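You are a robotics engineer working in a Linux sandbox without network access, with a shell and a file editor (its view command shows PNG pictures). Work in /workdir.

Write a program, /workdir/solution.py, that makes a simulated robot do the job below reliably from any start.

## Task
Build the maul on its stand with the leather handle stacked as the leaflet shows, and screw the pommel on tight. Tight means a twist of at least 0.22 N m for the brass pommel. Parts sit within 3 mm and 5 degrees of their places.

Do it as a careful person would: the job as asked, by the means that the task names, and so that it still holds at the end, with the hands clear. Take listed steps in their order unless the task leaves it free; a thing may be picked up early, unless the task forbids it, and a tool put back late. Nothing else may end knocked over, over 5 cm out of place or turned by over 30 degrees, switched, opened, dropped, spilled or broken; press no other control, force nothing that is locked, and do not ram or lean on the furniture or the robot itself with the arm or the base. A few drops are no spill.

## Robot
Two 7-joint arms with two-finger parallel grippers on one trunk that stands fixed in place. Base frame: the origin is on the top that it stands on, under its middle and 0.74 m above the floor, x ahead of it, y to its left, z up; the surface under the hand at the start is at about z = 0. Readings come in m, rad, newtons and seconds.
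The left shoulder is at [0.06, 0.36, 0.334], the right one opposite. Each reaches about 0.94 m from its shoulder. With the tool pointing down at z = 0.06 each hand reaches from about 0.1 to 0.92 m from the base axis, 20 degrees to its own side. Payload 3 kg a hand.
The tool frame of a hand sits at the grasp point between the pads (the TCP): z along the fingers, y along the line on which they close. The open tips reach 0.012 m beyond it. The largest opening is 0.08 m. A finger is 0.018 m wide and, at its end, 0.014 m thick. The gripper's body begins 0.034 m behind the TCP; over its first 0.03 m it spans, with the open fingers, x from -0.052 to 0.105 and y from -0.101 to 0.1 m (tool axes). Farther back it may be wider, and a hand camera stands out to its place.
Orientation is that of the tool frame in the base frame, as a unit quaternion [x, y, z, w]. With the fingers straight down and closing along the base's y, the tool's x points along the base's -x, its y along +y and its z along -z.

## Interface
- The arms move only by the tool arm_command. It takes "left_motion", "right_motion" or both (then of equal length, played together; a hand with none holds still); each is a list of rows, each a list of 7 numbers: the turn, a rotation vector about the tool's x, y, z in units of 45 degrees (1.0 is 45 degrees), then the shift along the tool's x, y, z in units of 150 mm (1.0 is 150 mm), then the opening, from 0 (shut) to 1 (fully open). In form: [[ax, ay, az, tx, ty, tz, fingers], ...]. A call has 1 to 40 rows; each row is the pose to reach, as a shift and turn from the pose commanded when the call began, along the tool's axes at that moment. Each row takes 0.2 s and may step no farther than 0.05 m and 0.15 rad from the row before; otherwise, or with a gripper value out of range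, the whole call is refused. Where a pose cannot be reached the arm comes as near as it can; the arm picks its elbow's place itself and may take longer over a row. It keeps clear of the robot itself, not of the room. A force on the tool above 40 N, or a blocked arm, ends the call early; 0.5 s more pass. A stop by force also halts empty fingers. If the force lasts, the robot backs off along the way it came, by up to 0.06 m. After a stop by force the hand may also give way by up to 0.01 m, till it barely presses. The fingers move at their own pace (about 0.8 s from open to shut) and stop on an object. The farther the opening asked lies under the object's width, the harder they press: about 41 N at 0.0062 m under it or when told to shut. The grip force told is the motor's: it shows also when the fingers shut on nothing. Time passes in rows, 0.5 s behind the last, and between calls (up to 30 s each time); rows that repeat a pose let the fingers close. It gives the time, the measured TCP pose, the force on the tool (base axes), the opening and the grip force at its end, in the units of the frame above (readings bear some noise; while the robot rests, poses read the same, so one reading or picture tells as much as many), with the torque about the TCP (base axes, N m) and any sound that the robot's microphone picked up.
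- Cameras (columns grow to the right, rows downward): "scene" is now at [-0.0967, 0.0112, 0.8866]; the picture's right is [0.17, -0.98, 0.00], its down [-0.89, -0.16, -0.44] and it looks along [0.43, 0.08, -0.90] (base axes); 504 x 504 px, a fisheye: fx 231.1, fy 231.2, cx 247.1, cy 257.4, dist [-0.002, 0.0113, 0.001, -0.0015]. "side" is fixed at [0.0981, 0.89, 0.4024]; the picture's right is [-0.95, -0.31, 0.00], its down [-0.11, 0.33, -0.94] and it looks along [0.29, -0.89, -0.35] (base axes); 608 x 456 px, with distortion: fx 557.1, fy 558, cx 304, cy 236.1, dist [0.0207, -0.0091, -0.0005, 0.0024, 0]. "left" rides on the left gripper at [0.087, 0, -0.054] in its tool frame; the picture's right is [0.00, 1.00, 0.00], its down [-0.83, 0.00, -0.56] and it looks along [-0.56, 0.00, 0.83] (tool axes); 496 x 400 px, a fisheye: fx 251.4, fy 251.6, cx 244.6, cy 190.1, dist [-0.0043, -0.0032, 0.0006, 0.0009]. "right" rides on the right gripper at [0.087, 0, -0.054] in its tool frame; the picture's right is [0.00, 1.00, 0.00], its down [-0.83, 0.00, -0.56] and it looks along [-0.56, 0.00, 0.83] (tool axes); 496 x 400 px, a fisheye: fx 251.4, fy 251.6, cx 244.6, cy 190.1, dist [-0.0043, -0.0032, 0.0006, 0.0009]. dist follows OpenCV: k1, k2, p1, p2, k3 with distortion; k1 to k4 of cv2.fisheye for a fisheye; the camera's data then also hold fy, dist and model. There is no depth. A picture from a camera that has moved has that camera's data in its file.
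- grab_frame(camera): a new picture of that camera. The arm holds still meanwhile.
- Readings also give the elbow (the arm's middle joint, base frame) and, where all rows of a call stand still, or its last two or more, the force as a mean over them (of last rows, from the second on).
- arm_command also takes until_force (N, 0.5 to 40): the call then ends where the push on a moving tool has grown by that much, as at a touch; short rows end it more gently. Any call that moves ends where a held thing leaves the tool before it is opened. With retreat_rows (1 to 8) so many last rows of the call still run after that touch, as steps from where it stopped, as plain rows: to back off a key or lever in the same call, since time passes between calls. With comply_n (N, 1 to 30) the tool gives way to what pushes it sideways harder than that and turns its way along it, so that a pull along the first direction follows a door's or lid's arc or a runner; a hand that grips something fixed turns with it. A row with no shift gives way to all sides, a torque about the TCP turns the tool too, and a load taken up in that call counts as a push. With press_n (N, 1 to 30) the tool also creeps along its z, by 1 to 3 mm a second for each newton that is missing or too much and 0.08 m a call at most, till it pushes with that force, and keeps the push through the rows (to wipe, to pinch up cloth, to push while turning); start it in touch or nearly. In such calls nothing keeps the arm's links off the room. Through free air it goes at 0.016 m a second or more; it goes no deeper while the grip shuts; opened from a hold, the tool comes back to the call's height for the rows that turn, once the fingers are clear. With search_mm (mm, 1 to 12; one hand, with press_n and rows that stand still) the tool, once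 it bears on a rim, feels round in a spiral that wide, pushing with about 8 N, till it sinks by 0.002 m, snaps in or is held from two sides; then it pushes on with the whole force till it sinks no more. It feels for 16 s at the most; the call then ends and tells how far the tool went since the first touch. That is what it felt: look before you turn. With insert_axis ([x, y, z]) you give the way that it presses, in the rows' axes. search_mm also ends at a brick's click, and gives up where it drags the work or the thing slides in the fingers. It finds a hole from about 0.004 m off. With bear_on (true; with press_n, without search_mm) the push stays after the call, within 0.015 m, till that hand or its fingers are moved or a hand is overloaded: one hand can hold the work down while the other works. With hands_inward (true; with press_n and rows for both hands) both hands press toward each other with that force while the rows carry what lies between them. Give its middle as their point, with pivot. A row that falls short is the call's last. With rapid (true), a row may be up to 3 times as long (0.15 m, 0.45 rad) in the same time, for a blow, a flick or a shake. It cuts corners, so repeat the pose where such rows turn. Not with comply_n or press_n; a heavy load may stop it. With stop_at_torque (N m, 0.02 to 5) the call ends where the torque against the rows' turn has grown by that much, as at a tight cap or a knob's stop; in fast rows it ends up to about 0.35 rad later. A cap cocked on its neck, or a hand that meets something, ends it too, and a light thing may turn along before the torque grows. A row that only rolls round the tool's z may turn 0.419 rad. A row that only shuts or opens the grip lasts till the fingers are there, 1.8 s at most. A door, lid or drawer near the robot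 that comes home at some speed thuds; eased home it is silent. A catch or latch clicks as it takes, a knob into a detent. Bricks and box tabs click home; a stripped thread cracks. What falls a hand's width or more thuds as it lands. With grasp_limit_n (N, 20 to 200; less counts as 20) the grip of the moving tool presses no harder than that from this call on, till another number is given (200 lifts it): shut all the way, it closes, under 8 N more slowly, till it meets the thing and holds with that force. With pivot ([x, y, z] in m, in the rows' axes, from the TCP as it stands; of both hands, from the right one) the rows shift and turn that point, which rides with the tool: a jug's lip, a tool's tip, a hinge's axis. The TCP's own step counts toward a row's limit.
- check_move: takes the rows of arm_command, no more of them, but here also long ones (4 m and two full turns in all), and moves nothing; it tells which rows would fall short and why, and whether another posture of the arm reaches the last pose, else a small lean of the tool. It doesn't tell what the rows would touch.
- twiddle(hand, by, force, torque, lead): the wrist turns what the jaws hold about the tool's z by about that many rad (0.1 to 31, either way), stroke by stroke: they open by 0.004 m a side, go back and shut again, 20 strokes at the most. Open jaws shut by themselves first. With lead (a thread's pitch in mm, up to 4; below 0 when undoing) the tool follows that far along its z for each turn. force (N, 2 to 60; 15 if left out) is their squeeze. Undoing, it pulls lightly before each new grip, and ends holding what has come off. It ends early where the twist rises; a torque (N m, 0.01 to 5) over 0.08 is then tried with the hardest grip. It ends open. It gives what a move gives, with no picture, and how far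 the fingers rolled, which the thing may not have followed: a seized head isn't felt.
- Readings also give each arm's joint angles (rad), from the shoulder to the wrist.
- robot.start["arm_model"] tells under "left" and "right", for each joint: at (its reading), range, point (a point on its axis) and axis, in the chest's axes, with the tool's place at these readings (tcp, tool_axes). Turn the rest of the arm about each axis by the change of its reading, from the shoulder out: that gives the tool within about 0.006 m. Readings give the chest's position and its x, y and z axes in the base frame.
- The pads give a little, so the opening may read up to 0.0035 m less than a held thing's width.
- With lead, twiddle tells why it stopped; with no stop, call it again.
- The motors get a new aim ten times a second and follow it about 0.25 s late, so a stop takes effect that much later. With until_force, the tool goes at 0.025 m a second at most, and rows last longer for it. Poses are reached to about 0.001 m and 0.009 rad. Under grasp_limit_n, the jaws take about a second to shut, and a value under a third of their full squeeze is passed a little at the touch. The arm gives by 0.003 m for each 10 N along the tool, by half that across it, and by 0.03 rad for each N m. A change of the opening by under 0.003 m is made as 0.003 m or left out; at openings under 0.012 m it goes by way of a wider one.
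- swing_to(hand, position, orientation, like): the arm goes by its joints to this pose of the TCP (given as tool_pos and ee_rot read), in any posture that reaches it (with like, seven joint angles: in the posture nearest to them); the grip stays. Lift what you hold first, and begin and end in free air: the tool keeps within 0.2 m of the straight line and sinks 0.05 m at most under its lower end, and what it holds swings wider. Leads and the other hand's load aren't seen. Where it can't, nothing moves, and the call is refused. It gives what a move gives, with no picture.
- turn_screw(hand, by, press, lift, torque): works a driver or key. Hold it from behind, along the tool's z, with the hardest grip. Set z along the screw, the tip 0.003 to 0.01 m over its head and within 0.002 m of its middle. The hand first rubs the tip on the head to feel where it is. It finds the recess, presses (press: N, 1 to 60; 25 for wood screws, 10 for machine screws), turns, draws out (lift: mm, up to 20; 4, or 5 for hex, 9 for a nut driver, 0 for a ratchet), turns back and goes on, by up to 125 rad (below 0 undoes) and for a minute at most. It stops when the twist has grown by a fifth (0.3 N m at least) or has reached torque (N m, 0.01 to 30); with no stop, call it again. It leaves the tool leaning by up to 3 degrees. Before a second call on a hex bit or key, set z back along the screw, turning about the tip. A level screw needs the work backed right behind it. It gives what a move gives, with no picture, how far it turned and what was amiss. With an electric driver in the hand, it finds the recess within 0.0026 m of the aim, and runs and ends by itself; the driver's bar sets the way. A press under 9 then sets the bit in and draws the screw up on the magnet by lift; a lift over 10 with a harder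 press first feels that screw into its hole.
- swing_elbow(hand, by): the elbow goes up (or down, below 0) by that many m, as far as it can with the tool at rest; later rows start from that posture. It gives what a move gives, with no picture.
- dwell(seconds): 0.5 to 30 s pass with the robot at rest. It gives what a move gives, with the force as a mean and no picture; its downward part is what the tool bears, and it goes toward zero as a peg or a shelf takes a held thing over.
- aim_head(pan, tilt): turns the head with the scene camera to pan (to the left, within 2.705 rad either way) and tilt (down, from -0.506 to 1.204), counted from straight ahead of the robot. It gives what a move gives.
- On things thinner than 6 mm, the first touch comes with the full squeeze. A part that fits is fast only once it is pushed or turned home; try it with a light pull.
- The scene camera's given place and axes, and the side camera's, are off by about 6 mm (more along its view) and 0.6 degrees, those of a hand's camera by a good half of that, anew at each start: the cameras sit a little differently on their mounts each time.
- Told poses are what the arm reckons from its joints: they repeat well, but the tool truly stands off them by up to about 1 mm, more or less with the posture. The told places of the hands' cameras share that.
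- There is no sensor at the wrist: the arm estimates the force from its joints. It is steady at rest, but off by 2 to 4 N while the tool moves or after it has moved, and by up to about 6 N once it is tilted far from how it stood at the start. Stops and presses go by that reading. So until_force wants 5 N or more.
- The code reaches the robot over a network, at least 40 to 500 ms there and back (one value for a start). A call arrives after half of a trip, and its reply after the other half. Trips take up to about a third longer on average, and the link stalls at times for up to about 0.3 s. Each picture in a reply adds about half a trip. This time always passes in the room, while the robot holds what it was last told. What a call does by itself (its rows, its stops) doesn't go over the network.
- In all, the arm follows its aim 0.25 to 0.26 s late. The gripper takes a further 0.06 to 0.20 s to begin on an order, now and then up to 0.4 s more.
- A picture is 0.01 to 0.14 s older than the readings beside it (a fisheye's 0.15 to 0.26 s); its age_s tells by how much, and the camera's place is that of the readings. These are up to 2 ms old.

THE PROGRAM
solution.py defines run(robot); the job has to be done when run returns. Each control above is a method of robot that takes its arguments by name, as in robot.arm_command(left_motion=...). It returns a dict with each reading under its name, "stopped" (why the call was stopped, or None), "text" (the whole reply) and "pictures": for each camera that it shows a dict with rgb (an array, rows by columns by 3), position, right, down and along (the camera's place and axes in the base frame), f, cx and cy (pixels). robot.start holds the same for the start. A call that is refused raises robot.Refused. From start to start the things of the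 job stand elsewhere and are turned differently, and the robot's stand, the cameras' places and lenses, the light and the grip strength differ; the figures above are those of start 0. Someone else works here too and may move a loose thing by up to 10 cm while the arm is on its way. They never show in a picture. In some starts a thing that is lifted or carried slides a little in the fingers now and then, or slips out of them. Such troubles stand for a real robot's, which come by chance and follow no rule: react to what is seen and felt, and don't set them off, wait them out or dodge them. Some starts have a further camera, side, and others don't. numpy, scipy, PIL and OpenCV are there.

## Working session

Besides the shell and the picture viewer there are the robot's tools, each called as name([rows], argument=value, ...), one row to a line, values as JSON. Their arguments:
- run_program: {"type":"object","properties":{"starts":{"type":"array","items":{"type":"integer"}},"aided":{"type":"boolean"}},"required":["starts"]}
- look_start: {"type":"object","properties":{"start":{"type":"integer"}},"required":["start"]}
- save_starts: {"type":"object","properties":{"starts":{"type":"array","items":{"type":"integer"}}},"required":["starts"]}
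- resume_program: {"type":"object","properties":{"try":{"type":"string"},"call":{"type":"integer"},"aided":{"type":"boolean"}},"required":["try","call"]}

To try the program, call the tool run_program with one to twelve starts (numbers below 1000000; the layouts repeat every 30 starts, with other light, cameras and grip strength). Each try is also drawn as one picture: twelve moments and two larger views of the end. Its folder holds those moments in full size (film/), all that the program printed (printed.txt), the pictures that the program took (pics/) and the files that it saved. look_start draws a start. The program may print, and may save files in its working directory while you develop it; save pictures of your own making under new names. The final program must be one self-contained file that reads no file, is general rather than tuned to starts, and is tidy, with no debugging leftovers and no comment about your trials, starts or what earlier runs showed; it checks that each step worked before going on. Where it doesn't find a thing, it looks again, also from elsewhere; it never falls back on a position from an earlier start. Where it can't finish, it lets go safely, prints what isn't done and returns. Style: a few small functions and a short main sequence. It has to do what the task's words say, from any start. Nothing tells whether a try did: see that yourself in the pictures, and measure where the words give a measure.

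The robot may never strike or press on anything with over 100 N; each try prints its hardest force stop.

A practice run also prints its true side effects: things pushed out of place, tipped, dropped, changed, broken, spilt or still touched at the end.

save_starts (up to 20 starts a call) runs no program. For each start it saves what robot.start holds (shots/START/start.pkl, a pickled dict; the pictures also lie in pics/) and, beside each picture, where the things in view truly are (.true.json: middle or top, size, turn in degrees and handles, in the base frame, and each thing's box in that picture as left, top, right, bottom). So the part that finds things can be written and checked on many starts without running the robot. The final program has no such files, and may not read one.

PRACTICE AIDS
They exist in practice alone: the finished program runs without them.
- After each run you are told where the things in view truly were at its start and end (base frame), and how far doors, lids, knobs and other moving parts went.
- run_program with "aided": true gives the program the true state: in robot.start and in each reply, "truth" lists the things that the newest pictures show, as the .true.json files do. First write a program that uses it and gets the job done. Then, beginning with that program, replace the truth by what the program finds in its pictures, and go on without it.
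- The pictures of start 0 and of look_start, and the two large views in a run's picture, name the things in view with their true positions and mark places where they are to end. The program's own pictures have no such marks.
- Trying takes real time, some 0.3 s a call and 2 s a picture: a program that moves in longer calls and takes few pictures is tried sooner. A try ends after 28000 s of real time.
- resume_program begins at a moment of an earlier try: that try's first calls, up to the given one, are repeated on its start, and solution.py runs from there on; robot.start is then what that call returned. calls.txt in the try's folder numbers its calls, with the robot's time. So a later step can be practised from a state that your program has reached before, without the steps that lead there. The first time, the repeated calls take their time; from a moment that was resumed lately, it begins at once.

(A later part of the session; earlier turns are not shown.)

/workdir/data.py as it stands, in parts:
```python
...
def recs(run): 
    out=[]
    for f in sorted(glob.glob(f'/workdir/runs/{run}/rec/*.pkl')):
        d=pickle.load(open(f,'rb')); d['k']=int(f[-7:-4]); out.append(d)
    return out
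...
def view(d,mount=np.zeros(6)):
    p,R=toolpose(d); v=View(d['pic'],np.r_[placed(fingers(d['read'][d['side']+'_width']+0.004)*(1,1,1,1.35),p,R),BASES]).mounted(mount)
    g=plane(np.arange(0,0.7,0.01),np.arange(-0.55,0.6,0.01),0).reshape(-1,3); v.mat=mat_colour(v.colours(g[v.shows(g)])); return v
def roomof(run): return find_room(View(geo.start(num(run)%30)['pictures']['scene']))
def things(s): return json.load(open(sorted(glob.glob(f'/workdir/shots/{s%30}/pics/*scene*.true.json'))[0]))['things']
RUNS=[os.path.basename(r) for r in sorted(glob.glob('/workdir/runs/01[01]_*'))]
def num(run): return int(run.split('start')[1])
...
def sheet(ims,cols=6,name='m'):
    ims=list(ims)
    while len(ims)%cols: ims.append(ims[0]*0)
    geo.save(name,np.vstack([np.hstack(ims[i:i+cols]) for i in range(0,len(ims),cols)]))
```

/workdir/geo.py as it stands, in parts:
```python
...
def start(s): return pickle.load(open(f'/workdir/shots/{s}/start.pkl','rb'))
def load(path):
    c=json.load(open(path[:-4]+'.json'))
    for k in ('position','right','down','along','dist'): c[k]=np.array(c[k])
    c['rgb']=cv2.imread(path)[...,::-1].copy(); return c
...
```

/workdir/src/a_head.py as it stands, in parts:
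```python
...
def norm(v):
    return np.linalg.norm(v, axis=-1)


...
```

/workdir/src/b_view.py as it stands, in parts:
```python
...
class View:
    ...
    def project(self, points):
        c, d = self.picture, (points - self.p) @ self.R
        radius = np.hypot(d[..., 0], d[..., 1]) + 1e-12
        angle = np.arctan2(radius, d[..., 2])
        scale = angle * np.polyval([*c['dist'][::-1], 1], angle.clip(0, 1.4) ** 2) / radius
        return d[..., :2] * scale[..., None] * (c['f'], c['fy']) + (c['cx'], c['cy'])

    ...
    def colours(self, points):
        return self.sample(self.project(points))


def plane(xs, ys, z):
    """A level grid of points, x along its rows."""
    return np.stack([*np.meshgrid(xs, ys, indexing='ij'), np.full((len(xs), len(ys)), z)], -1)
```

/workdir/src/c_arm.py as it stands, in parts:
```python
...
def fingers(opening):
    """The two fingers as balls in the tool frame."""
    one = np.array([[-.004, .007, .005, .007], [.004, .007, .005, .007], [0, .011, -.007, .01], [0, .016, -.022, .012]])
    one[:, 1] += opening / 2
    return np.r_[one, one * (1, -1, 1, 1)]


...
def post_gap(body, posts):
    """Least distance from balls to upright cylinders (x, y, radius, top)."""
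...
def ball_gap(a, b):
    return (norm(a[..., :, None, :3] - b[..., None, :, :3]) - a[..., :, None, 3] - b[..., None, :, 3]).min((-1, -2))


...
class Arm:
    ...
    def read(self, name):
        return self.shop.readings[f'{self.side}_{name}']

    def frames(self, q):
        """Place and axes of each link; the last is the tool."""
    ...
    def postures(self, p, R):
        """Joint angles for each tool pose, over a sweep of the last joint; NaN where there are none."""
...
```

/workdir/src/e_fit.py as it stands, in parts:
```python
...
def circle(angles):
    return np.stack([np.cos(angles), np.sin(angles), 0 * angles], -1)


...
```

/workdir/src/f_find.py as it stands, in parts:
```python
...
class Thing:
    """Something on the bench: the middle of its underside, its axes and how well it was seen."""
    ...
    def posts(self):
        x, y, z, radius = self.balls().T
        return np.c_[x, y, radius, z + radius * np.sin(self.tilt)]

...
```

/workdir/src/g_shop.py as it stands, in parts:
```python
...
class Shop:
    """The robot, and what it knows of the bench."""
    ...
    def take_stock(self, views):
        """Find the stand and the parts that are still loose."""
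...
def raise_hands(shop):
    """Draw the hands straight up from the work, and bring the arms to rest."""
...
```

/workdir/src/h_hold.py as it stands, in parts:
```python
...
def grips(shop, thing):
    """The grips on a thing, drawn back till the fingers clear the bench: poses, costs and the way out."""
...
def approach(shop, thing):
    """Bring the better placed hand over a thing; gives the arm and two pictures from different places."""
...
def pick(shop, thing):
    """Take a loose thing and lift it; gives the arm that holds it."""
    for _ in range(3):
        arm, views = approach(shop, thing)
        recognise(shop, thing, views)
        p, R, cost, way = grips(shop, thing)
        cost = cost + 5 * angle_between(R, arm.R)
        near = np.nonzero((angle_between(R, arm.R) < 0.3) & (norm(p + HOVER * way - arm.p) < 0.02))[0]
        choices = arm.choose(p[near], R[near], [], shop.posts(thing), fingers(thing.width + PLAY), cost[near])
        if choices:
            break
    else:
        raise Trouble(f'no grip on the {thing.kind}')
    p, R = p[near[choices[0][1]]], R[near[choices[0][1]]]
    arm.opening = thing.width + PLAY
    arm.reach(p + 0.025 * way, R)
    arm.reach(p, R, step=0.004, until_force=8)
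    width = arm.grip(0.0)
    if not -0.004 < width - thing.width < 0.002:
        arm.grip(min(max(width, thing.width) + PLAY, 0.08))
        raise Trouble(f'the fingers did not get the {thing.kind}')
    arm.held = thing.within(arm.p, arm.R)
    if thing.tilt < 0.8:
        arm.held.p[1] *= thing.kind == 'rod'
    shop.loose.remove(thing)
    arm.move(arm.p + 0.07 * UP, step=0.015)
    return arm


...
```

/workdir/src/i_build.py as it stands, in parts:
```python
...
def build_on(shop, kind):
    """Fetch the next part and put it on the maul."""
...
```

```bash
cd /workdir && sed -i "s/        arm.held.p\[1\] \*= thing.kind == 'rod'/        arm.held.p[1] = 0/" src/h_hold.py && cat > dev.py <<'E'
import glob,time,sys,os,pickle,json
def NOTE(*a): pass
for _f in sorted(glob.glob('/workdir/src/[a-z]_*.py')): exec(compile(open(_f).read(),_f,'exec'))
import geo
np.set_printoptions(precision=4,suppress=True,linewidth=200)
E
cat > dry.py <<'E'
import dev
from data import *
M=pickle.load(open('mounts.pkl','rb'))
class Fake:
    class Refused(Exception): pass
    def __init__(s,st): s.start=st; s.swings=0; s.w=0.03
    def state(s,arm,q):
        p,R=arm.frames(q)[-1]; return {arm.side+'_joint angles':q,arm.side+'_tool_pos':p,arm.side+'_ee_rot':Rotation.from_matrix(R).as_quat(),'stopped':None}
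    def swing_to(s,hand,like,**k): s.swings+=1; return s.state(getattr(s.shop,hand),np.array(like))
    def arm_command(s,**k):
        side='left' if 'left_motion' in k else 'right'; arm=getattr(s.shop,side); r=np.array(k[side+'_motion'][-1])
        p=arm.p+arm.R@r[3:6]*0.15; R=arm.R@Rotation.from_rotvec(r[:3]*np.pi/4).as_matrix()
        Q=arm.postures(p,R); d=norm(Q-arm.q)
        if np.isnan(d).all(): print('   !no IK',p); return {'stopped':None}
        if np.nanmin(d)>1.2: print('   !jump %.1f'%np.nanmin(d),p.round(2))
        return {**s.state(arm,Q[np.nanargmin(d)]),side+'_width':max(r[6]*0.08,s.w)}
def setup(run):
    f=Fake(geo.start(num(run)%30)); S=f.shop=Shop(f); V=[view(d,M[run,d['side']]) for d in recs(run)[:6]]
    S.take_stock(V); return f,S
if __name__=='__main__':
  dev.Arm.look=lambda s:None; dev.recognise=lambda *a:None; dev.measure=lambda *a:None; dev.lies_on_top=lambda *a:True
  for run in RUNS:
    if len(sys.argv)>1 and str(num(run)) not in sys.argv[1:]: continue
    t0=time.time(); f,S=setup(run); print(run,len(S.loose),'spots',len(S.spots),'%.0fs'%(time.time()-t0),end=' '); raise_hands(S); out=[]
    op=dev.pick
    def pk(shop,th):
        f.w=th.width; a=op(shop,th); out.append('%s%s%d'%(th.kind[:3],a.side[0].upper(),np.degrees(np.arccos(-a.held.R[2,2])))); return a
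    dev.pick=pk
    for k in LEAFLET:
        try: build_on(S,k)
        except Trouble as e:
            out.append('FAIL %s: %s'%(k,e)); S.add(k)
            for a in S.arms: a.held=None
            raise_hands(S)
    dev.pick=op
    print(' '.join(out),'swings',f.swings,'%.0fs'%(time.time()-t0))
E
timeout 550 python3 dry.py 0 16 3 8
```

```text
010_start0 16 spots 197 12s    !jump 1.8 [ 0.33 -0.32  0.1 ]
rodL29 heaL29 bolL29 blaR41 turL42 tanL29 natR42 redR41 tanL29 redR29 natL41 tanR15 turR29 blaL41 wasR41 pomR14 swings 56 17s
010_start16 16 spots 161 12s    !jump 1.6 [0.34 0.09 0.28]
   !jump 1.6 [0.34 0.09 0.28]
   !jump 1.6 [0.34 0.09 0.28]
   !jump 1.8 [ 0.33 -0.34  0.1 ]
FAIL rod: the left arm cannot get there heaL29 bolL15 blaL42 turL41 tanL42 natL14 redR41 tanR15 redR30 natL29 tanL29 turR41 blaR30 wasR41 pomR29 swings 50 19s
010_start3 16 spots 177 13s /workdir/dry.py:27: RuntimeWarning: invalid value encountered in arccos
  f.w=th.width; a=op(shop,th); out.append('%s%s%d'%(th.kind[:3],a.side[0].upper(),np.degrees(np.arccos(-a.held.R[2,2])))); return a
Traceback (most recent call last):
  File "/workdir/dry.py", line 30, in <module>
    try: build_on(S,k)
         ~~~~~~~~^^^^^
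  File "/workdir/src/i_build.py", line 74, in build_on
    arm = fetch(shop, kind)
  File "/workdir/src/h_hold.py", line 153, in fetch
    arm = pick(shop, thing)
  File "/workdir/dry.py", line 27, in pk
    f.w=th.width; a=op(shop,th); out.append('%s%s%d'%(th.kind[:3],a.side[0].upper(),np.degrees(np.arccos(-a.held.R[2,2])))); return a
                                            ~~~~~~~~^~~~~~~~~~~~~~~~~~~~~~~~~~~~~~~~~~~~~~~~~~~~~~~~~~~~~~~~~~~~~~~~~~~~~~
ValueError: cannot convert float NaN to integer
```

```bash
cd /workdir && sed -i "s/np.arccos(-a.held.R\[2,2\])/np.arccos(np.clip(-a.held.R[2,2],-1,1))/; s/out.append('FAIL %s: %s'%(k,e))/import traceback; out.append('FAIL %s: %s %s'%(k,e,[x.name for x in traceback.extract_tb(e.__traceback__)][2:]))/; s/if np.nanmin(d)>1.2: print/if np.nanmin(d)>2.2: print/" dry.py && timeout 570 python3 dry.py 2>&1 | cut -c1-330
```

```text
010_start0 16 spots 197 14s rodL29 heaL29 bolL29 blaR41 turL42 tanL29 natR42 redR41 tanL29 redR29 natL41 tanR15 turR29 blaL41 wasR41 pomR14 swings 56 19s
010_start16 16 spots 161 13s FAIL rod: the left arm cannot get there ['fetch', 'pk', 'pick', 'approach', 'take_up'] heaL29 bolL15 blaL42 turL41 tanL42 natL14 redR41 tanR15 redR30 natL29 tanL29 turR41 blaR30 wasR41 pomR29 swings 50 20s
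010_start3 16 spots 177 14s rodL80 rodR14 heaL41 bolL29 blaL14 turR0 tanL0 natL41 redR41 tanL29 redR42 natR14 tanR29 turR30 blaL41 wasR41 pomR29 swings 54 21s
011_start10 16 spots 174 14s rodL87 rodL14 heaL29 bolL29 FAIL black disc: the left arm cannot get there ['fetch', 'pk', 'pick', 'approach', 'take_up'] turL41 tanL29 natL41 redR29 tanR29 redR41 natR14 tanL42 turR41 FAIL black disc: the left arm cannot get there ['fetch', 'pk', 'pick', 'approach', 'take_up'] wasR42 pomR0 swings 49
011_start14 16 spots 187 14s rodL14 heaL15 bolL29 blaL0 turL41 FAIL tan disc: the right arm cannot get there ['fetch', 'pk', 'pick', 'approach', 'take_up'] natL29 redR41 FAIL tan disc: the right arm cannot get there ['fetch', 'pk', 'pick', 'approach', 'take_up'] redR30 natR29 FAIL tan disc: the right arm cannot get there ['fetch
011_start17 16 spots 152 14s no free way for the left arm
no free way for the left arm
no free way for the left arm
no free way for the left arm
   !jump 3.0 [0.27 0.62 0.29]
rodL119 FAIL rod: the left arm cannot get there ['fetch', 'set_down', 'take_up'] heaL41 bolL29 blaL29 turR29 tanL41 natR29 redR42 tanL0 redR41 natR29 tanR29 turR41 blaL14 wasR41 pomL14 swings 60 26s
011_start19 16 spots 206 13s no free way for the left arm
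no free way for the left arm
rodL29 heaL41 bolL0 blaL14 turL42 tanL14 FAIL natural disc: the left arm cannot get there ['fetch', 'pk', 'pick', 'approach', 'take_up'] redL0 tanR14 redR29 FAIL natural disc: the left arm cannot get there ['fetch', 'pk', 'pick', 'approach', 'take_up'] tanR42 turR29 blaR41 wasR42 pomR30 swings 49 23s
011_start21 16 spots 177 13s rodL14 heaL41 bolL29 blaL42 turL41 tanL29 natL42 redR41 tanR30 redR29 natR15 tanR29 turR29 FAIL black disc: the right arm cannot get there ['fetch', 'pk', 'pick', 'approach', 'take_up'] wasR41 pomR29 swings 48 19s
011_start23 16 spots 175 13s rodL75 rodL14 heaL41 bolL14 blaL0 turR29 tanL29 natR29 redR41 tanL41 redR41 natL29 FAIL tan disc: the right arm cannot get there ['fetch', 'pk', 'pick', 'approach', 'take_up'] turL41 blaL41 wasR42 pomR14 swings 53 19s
011_start24 16 spots 176 12s no free way for the left arm
no free way for the left arm
no free way for the left arm
no free way for the left arm
   !jump 3.1 [0.36 0.58 0.29]
rodL119 FAIL rod: the left arm cannot get there ['fetch', 'set_down', 'take_up'] heaL41 bolL15 blaL14 turL41 tanR29 natL41 redR41 tanL14 redR29 natR30 tanL29 turR29 FAIL black disc: the right arm cannot get there ['fetch', 'pk', 'pick', 'approach', 'take_up'] wasR42 pomR15 swings 51 19s
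011_start25 16 spots 194 12s no free way for the left arm
no free way for the left arm
no free way for the left arm
no free way for the left arm
no free way for the left arm
no free way for the left arm
no free way for the left arm
rodL30 heaL29 bolL14 blaR42 turL41 tanL41 natR15 redR42 tanR29 redR29 natL42 tanL42 turR42 blaL29 FAIL black disc: the left arm cannot get there ['put_on', 'present', 'take_up'] wasR41 pomR0 swings 54 24s
011_start26 16 spots 186 12s rodL80 rodL15 heaL30 bolL29 blaL41 turL41 tanL15 natL30 redR29 tanR15 redR41 natR29 tanR41 turR29 blaL29 wasR41 pomR29 swings 52 18s
011_start5 16 spots 175 11s no free way for the left arm
no free way for the left arm
no free way for the left arm
no free way for the left arm
rodL30 heaL14 bolR29 blaR41 turL41 tanL0 natR14 redR42 tanR14 redR29 natL29 tanL42 FAIL tan disc: the left arm cannot get there ['put_on', 'present', 'take_up'] turR41 FAIL black disc: the left arm cannot get there ['fetch', 'pk', 'pick', 'approach', 'take_up'] wasR41 pomR14 swings 47 18s
011_start6 16 spots 184 12s no free way for the left arm
no free way for the left arm
rodL74 rodR29 heaL29 bolL29 blaL41 turL41 tanL14 natL42 redR29 tanL0 redR41 natR14 tanR0 turR41 blaL14 wasR41 pomR14 swings 60 25s
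011_start8 16 spots 183 12s rodL90 rodL90 rodL90 rodL90 FAIL rod: the rod does not stand ['fetch'] heaL41 bolL29 FAIL black disc: the right arm cannot get there ['fetch', 'pk', 'pick', 'approach', 'take_up'] turL41 tanR29 natL29 redR41 tanL15 redR29 natR29 tanL0 turR41 FAIL black disc: the right arm cannot get there ['fetch', 'p
```

```bash
cd /workdir && cat > dry2.py <<'E'
from dry import *
import pickle
def terms(arm,q,posts,hand=None):
    body=arm.body(q,hand)
    return np.stack([arm.shop.room.gap(body[...,3:,:])-0.012,(body[...,2]-body[...,3]).min(-1),post_gap(body[...,6:,:],TRUNK)-0.015,ball_gap(body[...,:6,:],body[...,11:,:])-0.015,ball_gap(body[...,3:,:],arm.other.body(arm.other.rest))-0.02,post_gap(body[...,6:,:],posts)-0.004],-1)
def cached(run):
    fn=f'/tmp/stock_{run}.pkl'
    f=Fake(geo.start(num(run)%30)); S=f.shop=Shop(f)
    if not os.path.exists(fn):
        _,S0=setup(run); pickle.dump((S0.maul.__dict__,[t.__dict__ for t in S0.loose],S0.heights,S0.spots),open(fn,'wb'))
    m,l,S.heights,S.spots=pickle.load(open(fn,'rb')); S.maul=Thing(**m); S.loose=[Thing(**t) for t in l]; S.surveyed=True
    return f,S
if __name__=='__main__':
  for run in RUNS:
    f,S=cached(run); raise_hands(S); T=things(num(run))
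    for th in list(S.loose):
        t=min(T,key=lambda t:norm(np.array(t['centre'])-(th.p+th.top)/2)); e=norm(np.array(t['centre'])-(th.p+th.top)/2)
        if th.kind!='pommel' and (e>0.005 or abs(t['tilt']-np.degrees(th.tilt))>7): print(run[9:],'BADFIT',th.kind,t['name'],'e%.0f'%(e*1e3),t['tilt'],np.degrees(th.tilt).round(),'%.2f'%th.score)
        try: dev.Arm.look=lambda s:None; keep=S.loose; S.loose=[x for x in keep if x is th or x.kind not in('rod','head') or th.kind=='rod']; approach(S,th); raise_hands(S)
        except Trouble as e:
            p,R,c,way=grips(S,th); print(run[9:],th.kind,th.p.round(3),'tilt %.0f/%d'%(np.degrees(th.tilt),t['tilt']),'grips',len(p),e)
            for arm in S.arms:
                q=arm.postures(p,R).reshape(-1,7); q=q[~np.isnan(q).any(-1)]
                if len(q): tr=terms(arm,q,S.posts(th),fingers(th.width+PLAY)); k=tr.min(-1).argmax(); print('    ',arm.side,len(q),(tr[k]*1e3).round())
        S.loose=keep
E
timeout 570 python3 dry2.py 2>&1 | cut -c1-200
```

```text
0 BADFIT natural disc natural leather disc e2 0 12.0 0.93
16 natural disc [ 0.3   -0.389  0.005] tilt 23/23 grips 43 no free way for the left arm
     left 94 [ 29.  12.  27. 238.  79.  25.]
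     right 1060 [ 29.  12.  43. 133. 457.  25.]
no free way for the left arm
16 BADFIT black disc black leather disc e3 0 21.0 0.85
16 rod [0.318 0.615 0.026] tilt 112/112 grips 15 the left arm cannot get there
     left 350 [-22.   3. 124. 101. 524.  63.]
3 tan disc [ 0.234 -0.371  0.01 ] tilt 0/0 grips 96 no free way for the left arm
     left 1054 [155.  13.  16. 233. 108.  15.]
     right 660 [134.  13.  19.  52. 329.  14.]
no free way for the left arm
no free way for the left arm
no free way for the left arm
3 turquoise spacer [0.259 0.311 0.017] tilt 0/0 grips 96 no free way for the right arm
     left 1242 [160.  13.  22.  98. 394.  18.]
     right 1443 [200.  13.  22. 216.  95.  18.]
10 BADFIT black disc black leather disc e1 0 12.0 0.83
10 black disc [0.209 0.48  0.001] tilt 20/20 grips 29 the left arm cannot get there
     left 125 [ 36.   7.  22.  47. 546.  30.]
     right 7 [ 168.   -4. -100.  227.   37.   31.]
14 tan disc [ 0.119 -0.244 -0.   ] tilt 0/0 grips 96 the right arm cannot get there
     left 2056 [200.   4.  -2. 192.  73.  23.]
     right 298 [143.   4.  -2.  61. 266.  23.]
14 pommel [ 0.22  -0.39   0.005] tilt 19/0 grips 96 no free way for the left arm
     left 232 [ 55.   5.  28. 223.  75.  33.]
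     right 998 [ 17.   5.  18.  95. 509.  50.]
no free way for the left arm
no free way for the left arm
no free way for the left arm
17 BADFIT natural disc natural leather disc e2 0 14.0 0.90
17 BADFIT tan disc tan leather disc e2 0 18.0 0.86
17 BADFIT tan disc tan leather disc e6 0 0.0 0.89
17 BADFIT rod maul rod e5 102 101.0 0.74
   !jump 2.8 [0.27 0.6  0.29]
17 turquoise spacer [0.211 0.424 0.018] tilt 0/0 grips 96 no free way for the right arm
     left 526 [ 24.  13.  15.  42. 559.   6.]
     right 492 [168.  13.  16. 244.  10.   2.]
17 head [0.388 0.39  0.01 ] tilt 0/0 grips 96 no free way for the right arm
     left 2835 [118.  60. 101.  82. 447.  86.]
     right 347 [ 80.  59.  88. 221.  76.  66.]
19 natural disc [0.208 0.323 0.008] tilt 27/27 grips 50 the left arm cannot get there
     left 112 [-17.   9. -28.  53. 374.  34.]
     right 847 [ 34.   4. -22. 231. -10.  43.]
21 BADFIT natural disc natural leather disc e5 0 17.0 0.88
21 BADFIT tan disc tan leather disc e3 0 16.0 0.83
21 BADFIT black disc black leather disc e2 0 13.0 0.89
21 black disc [ 0.213 -0.346  0.003] tilt 27/23 grips 27 the right arm cannot get there
     left 342 [ 73.   3. -38. 239.  55.  46.]
     right 75 [  5.   3. -38.  74. 472.  46.]
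23 tan disc [ 0.247 -0.481  0.009] tilt 33/34 grips 39 the right arm cannot get there
     right 858 [ 17.  12.  36.  29. 345.  36.]
24 black disc [ 0.206 -0.381  0.003] tilt 19/18 grips 45 the right arm cannot get there
     left 415 [122.   5. -17. 235.  70.  43.]
     right 89 [122.   5. -17.  -2. 253.  43.]
24 BADFIT rod maul rod e5 103 102.0 0.67
   !jump 2.9 [0.36 0.58 0.29]
25 BADFIT tan disc tan leather disc e1 0 14.0 0.91
   !no IK [ 0.2395 -0.3576  0.285 ]
no free way for the left arm
5 tan disc [0.216 0.524 0.008] tilt 25/25 grips 58 the left arm cannot get there
     left 671 [ 42.   5.  39.  46. 529.  16.]
5 black disc [0.218 0.47  0.008] tilt 32/31 grips 41 the left arm cannot get there
     left 161 [ 54.   5.   1.  38. 535.   3.]
     right 31 [128.   5. -27. 228.  16.   1.]
no free way for the left arm
6 natural disc [0.216 0.518 0.009] tilt 24/24 grips 73 no free way for the left arm
     left 1032 [  9.   7.  38.  82. 511.  51.]
no free way for the left arm
no free way for the left arm
no free way for the left arm
no free way for the left arm
6 tan disc [ 0.221 -0.31   0.009] tilt 0/0 grips 96 the left arm cannot get there
     left 1526 [101.  13.  16. 238. 105.  24.]
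     right 529 [101.  13.  16.  46. 269.  24.]
no free way for the left arm
no free way for the left arm
no free way for the left arm
no free way for the left arm
6 tan disc [0.442 0.343 0.009] tilt 32/29 grips 47 the left arm cannot get there
     left 1188 [ 44.  12. 139. 159. 423.  57.]
     right 73 [ 44.  12.  82. 235.  85.  57.]
6 tan disc [ 0.444 -0.284  0.008] tilt 28/26 grips 49 no free way for the left arm
     left 196 [ 42.  11.  21. 226.  78.  22.]
     right 1304 [ 42.  11. 167. 170. 373.  22.]
no free way for the left arm
no free way for the left arm
no free way for the left arm
no free way for the left arm
6 black disc [0.26  0.339 0.009] tilt 0/0 grips 96 the left arm cannot get there
     left 1138 [143.  13.  46.  38. 439.  16.]
     right 1290 [142.  13.  27. 207. 118.  36.]
no free way for the left arm
no free way for the left arm
no free way for the left arm
no free way for the left arm
6 black disc [ 0.182 -0.252  0.   ] tilt 0/0 grips 70 the left arm cannot get there
     left 1440 [157.   4.  11. 255. 118.  14.]
     right 403 [128.   4.  16.  50. 306.   7.]
6 washer [ 0.26  -0.201  0.017] tilt 0/0 grips 96 no free way for the left arm
     left 2022 [172.  13.  63. 179. 141.  17.]
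     right 2642 [ 62.  13.  94.  68. 350.  17.]
6 red spacer [ 0.33  -0.341  0.017] tilt 0/0 grips 96 no free way for the left arm
     left 1065 [123.  13. 122. 233. 109.  17.]
     right 2596 [123.  13.  51. 114. 266.  17.]
6 red spacer [ 0.26  -0.131  0.017] tilt 0/0 grips 96 no free way for the left arm
     left 2095 [158.  13. 145. 196. 193.  15.]
     right 2684 [ 35.  13. 145. 100. 310.  15.]
6 pommel [ 0.4   -0.236  0.009] tilt 0/26 grips 96 no free way for the left arm
     left 1496 [ 57.  13.  28. 226.  63.  13.]
     right 2721 [ 57.  13. 144. 154. 338.  13.]
no free way for the left arm
no free way for the left arm
no free way for the left arm
no free way for the left arm
6 bolster [0.365 0.269 0.01 ] tilt 0/0 grips 96 the left arm cannot get there
     left 2902 [ 43.  13.  50. 107. 269.  33.]
     right 1434 [ 83.  13.  78. 218.  74.  26.]
no free way for the left arm
no free way for the left arm
no free way for the left arm
no free way for the left arm
6 rod [0.475 0.486 0.025] tilt 94/94 grips 50 the left arm cannot get there
     left 1137 [112.  31.  80. 100. 222.  35.]
6 turquoise spacer [ 0.33  -0.27   0.017] tilt 0/0 grips 96 no free way for the left arm
     left 1526 [120.  13.  48. 257.  72.  17.]
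     right 2691 [133.  13.  19.  63. 299.  15.]
8 BADFIT tan disc tan leather disc e2 0 13.0 0.89
8 black disc [ 0.13  -0.252 -0.   ] tilt 0/0 grips 96 the right arm cannot get there
     left 2039 [181.   4.  -5. 216. 118.  35.]
     right 294 [116.   4.  -2.   7. 280.  28.]
8 black disc [0.209 0.422 0.007] tilt 20/19 grips 78 the left arm cannot get there
     left 194 [134.   5.  -4.  60. 303.   8.]
     right 586 [161.   5.  -4. 236.  17.   8.]
```

```bash
cd /workdir && cat > t2.py <<'E'
from cal import *
M=pickle.load(open('mounts.pkl','rb')); ims=[]
def draw(v,lines):
    im=cv2.resize(v.picture['rgb'],None,fx=1.5,fy=1.5,interpolation=cv2.INTER_CUBIC)
    for P,c in lines:
        for u in v.project(P)[((P-v.p)@v.R)[:,2]>0.02]: cv2.circle(im,tuple((u*1.5+0.25).round().astype(int).tolist()),1,c,-1)
    return im[::-1,::-1].copy()
for run,k in (('010_start16',1),('011_start17',1),('011_start24',1),('011_start14',4)):
    room=roomof(run); D=recs(run); v=view(D[k],M[run,D[k]['side']]); L=[]
    for dx,c in((0.47,(255,0,255)),(0.445,(0,255,255)),(0.03,(255,0,255))): L.append((np.linspace((room.far-dx,room.left+0.025,-0.3),(room.far-dx,room.left+0.025,0.3),60),c))
    for z in(-0.09,0.24): L.append((np.linspace((room.far-0.47,room.left+0.025,z),(room.far-0.03,room.left+0.025,z),60),(255,255,0)))
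    for y in(.36,-.36):
        for r,z in((.08,0),(.07,.05),(.06,.1),(.055,.14),(.055,.2)): L.append((np.array([.06,y,z])+r*circle(np.linspace(0,6.28,50)),(255,0,0)))
    ims.append(draw(v,L)); print(run,room.far,room.left)
sheet(ims,2)
E
python3 t2.py
```

```text
010_start16 0.748 0.6620000000000015
011_start17 0.6960000000000001 0.6780000000000015
011_start24 0.74 0.6300000000000014
011_start14 0.748 0.6700000000000015
```

View /workdir/v/m.png

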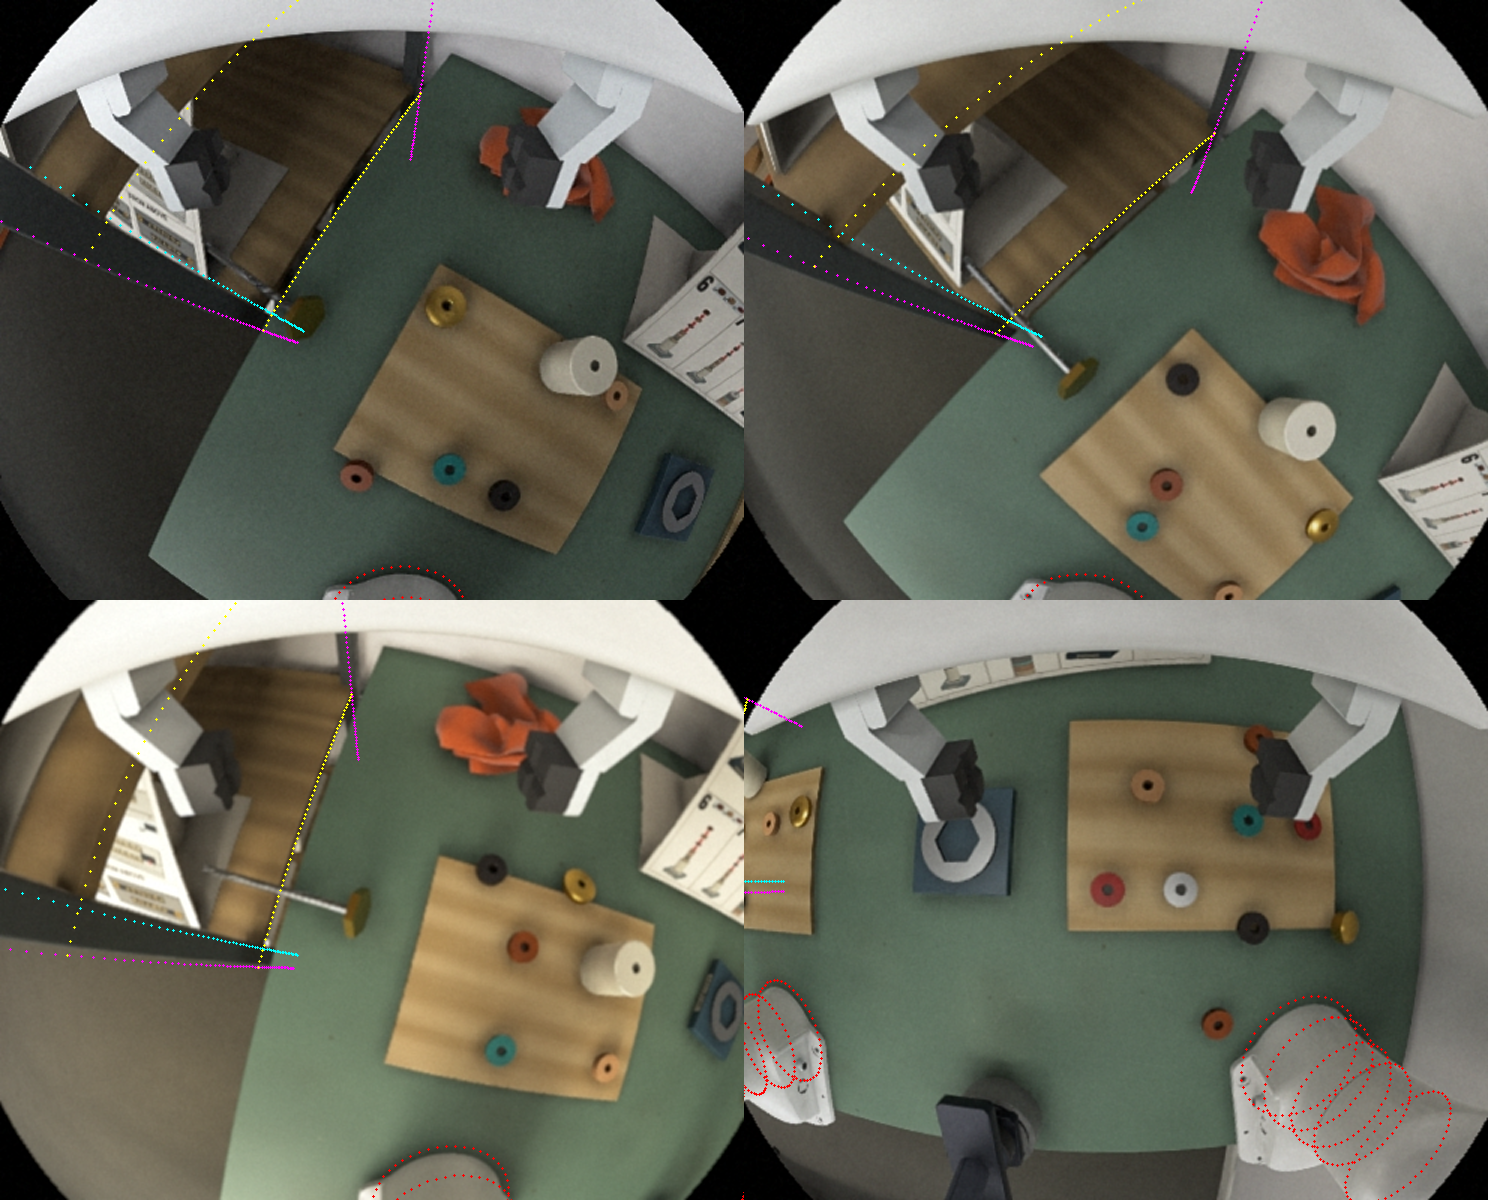

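```bash
cd /workdir && cat > t2.py <<'E'
from cal import *
M=pickle.load(open('mounts.pkl','rb')); ims=[]
for run in ('010_start16','011_start17','011_start24'):
    room=roomof(run); D=recs(run); T=things(num(run))
    W=[d for d in D if d['side']=='left' and (d['k']<12 or 'rodview' in d['tag'])]
    for d in W[:2]+W[-1:]:
        v=view(d,M[run,'left']); g=plane(np.arange(0.7,0.15,-0.0013),np.arange(room.left+0.35,room.left-0.15,-0.0013),-0.09)
        im=v.colours(g).clip(0,255).astype(np.uint8).copy()
        for k in range(0,7): cv2.line(im,(int((0.35-0.05*k)/0.0013),0),(int((0.35-0.05*k)/0.0013),8),(255,0,0),1)
        cv2.putText(im,'%s %s'%(run[9:],v.p.round(2)),(3,25),0,0.45,(255,255,0),1); ims.append(im[:420,:380])
sheet(ims,3)
E
python3 t2.py
```

```text
(no output)
```

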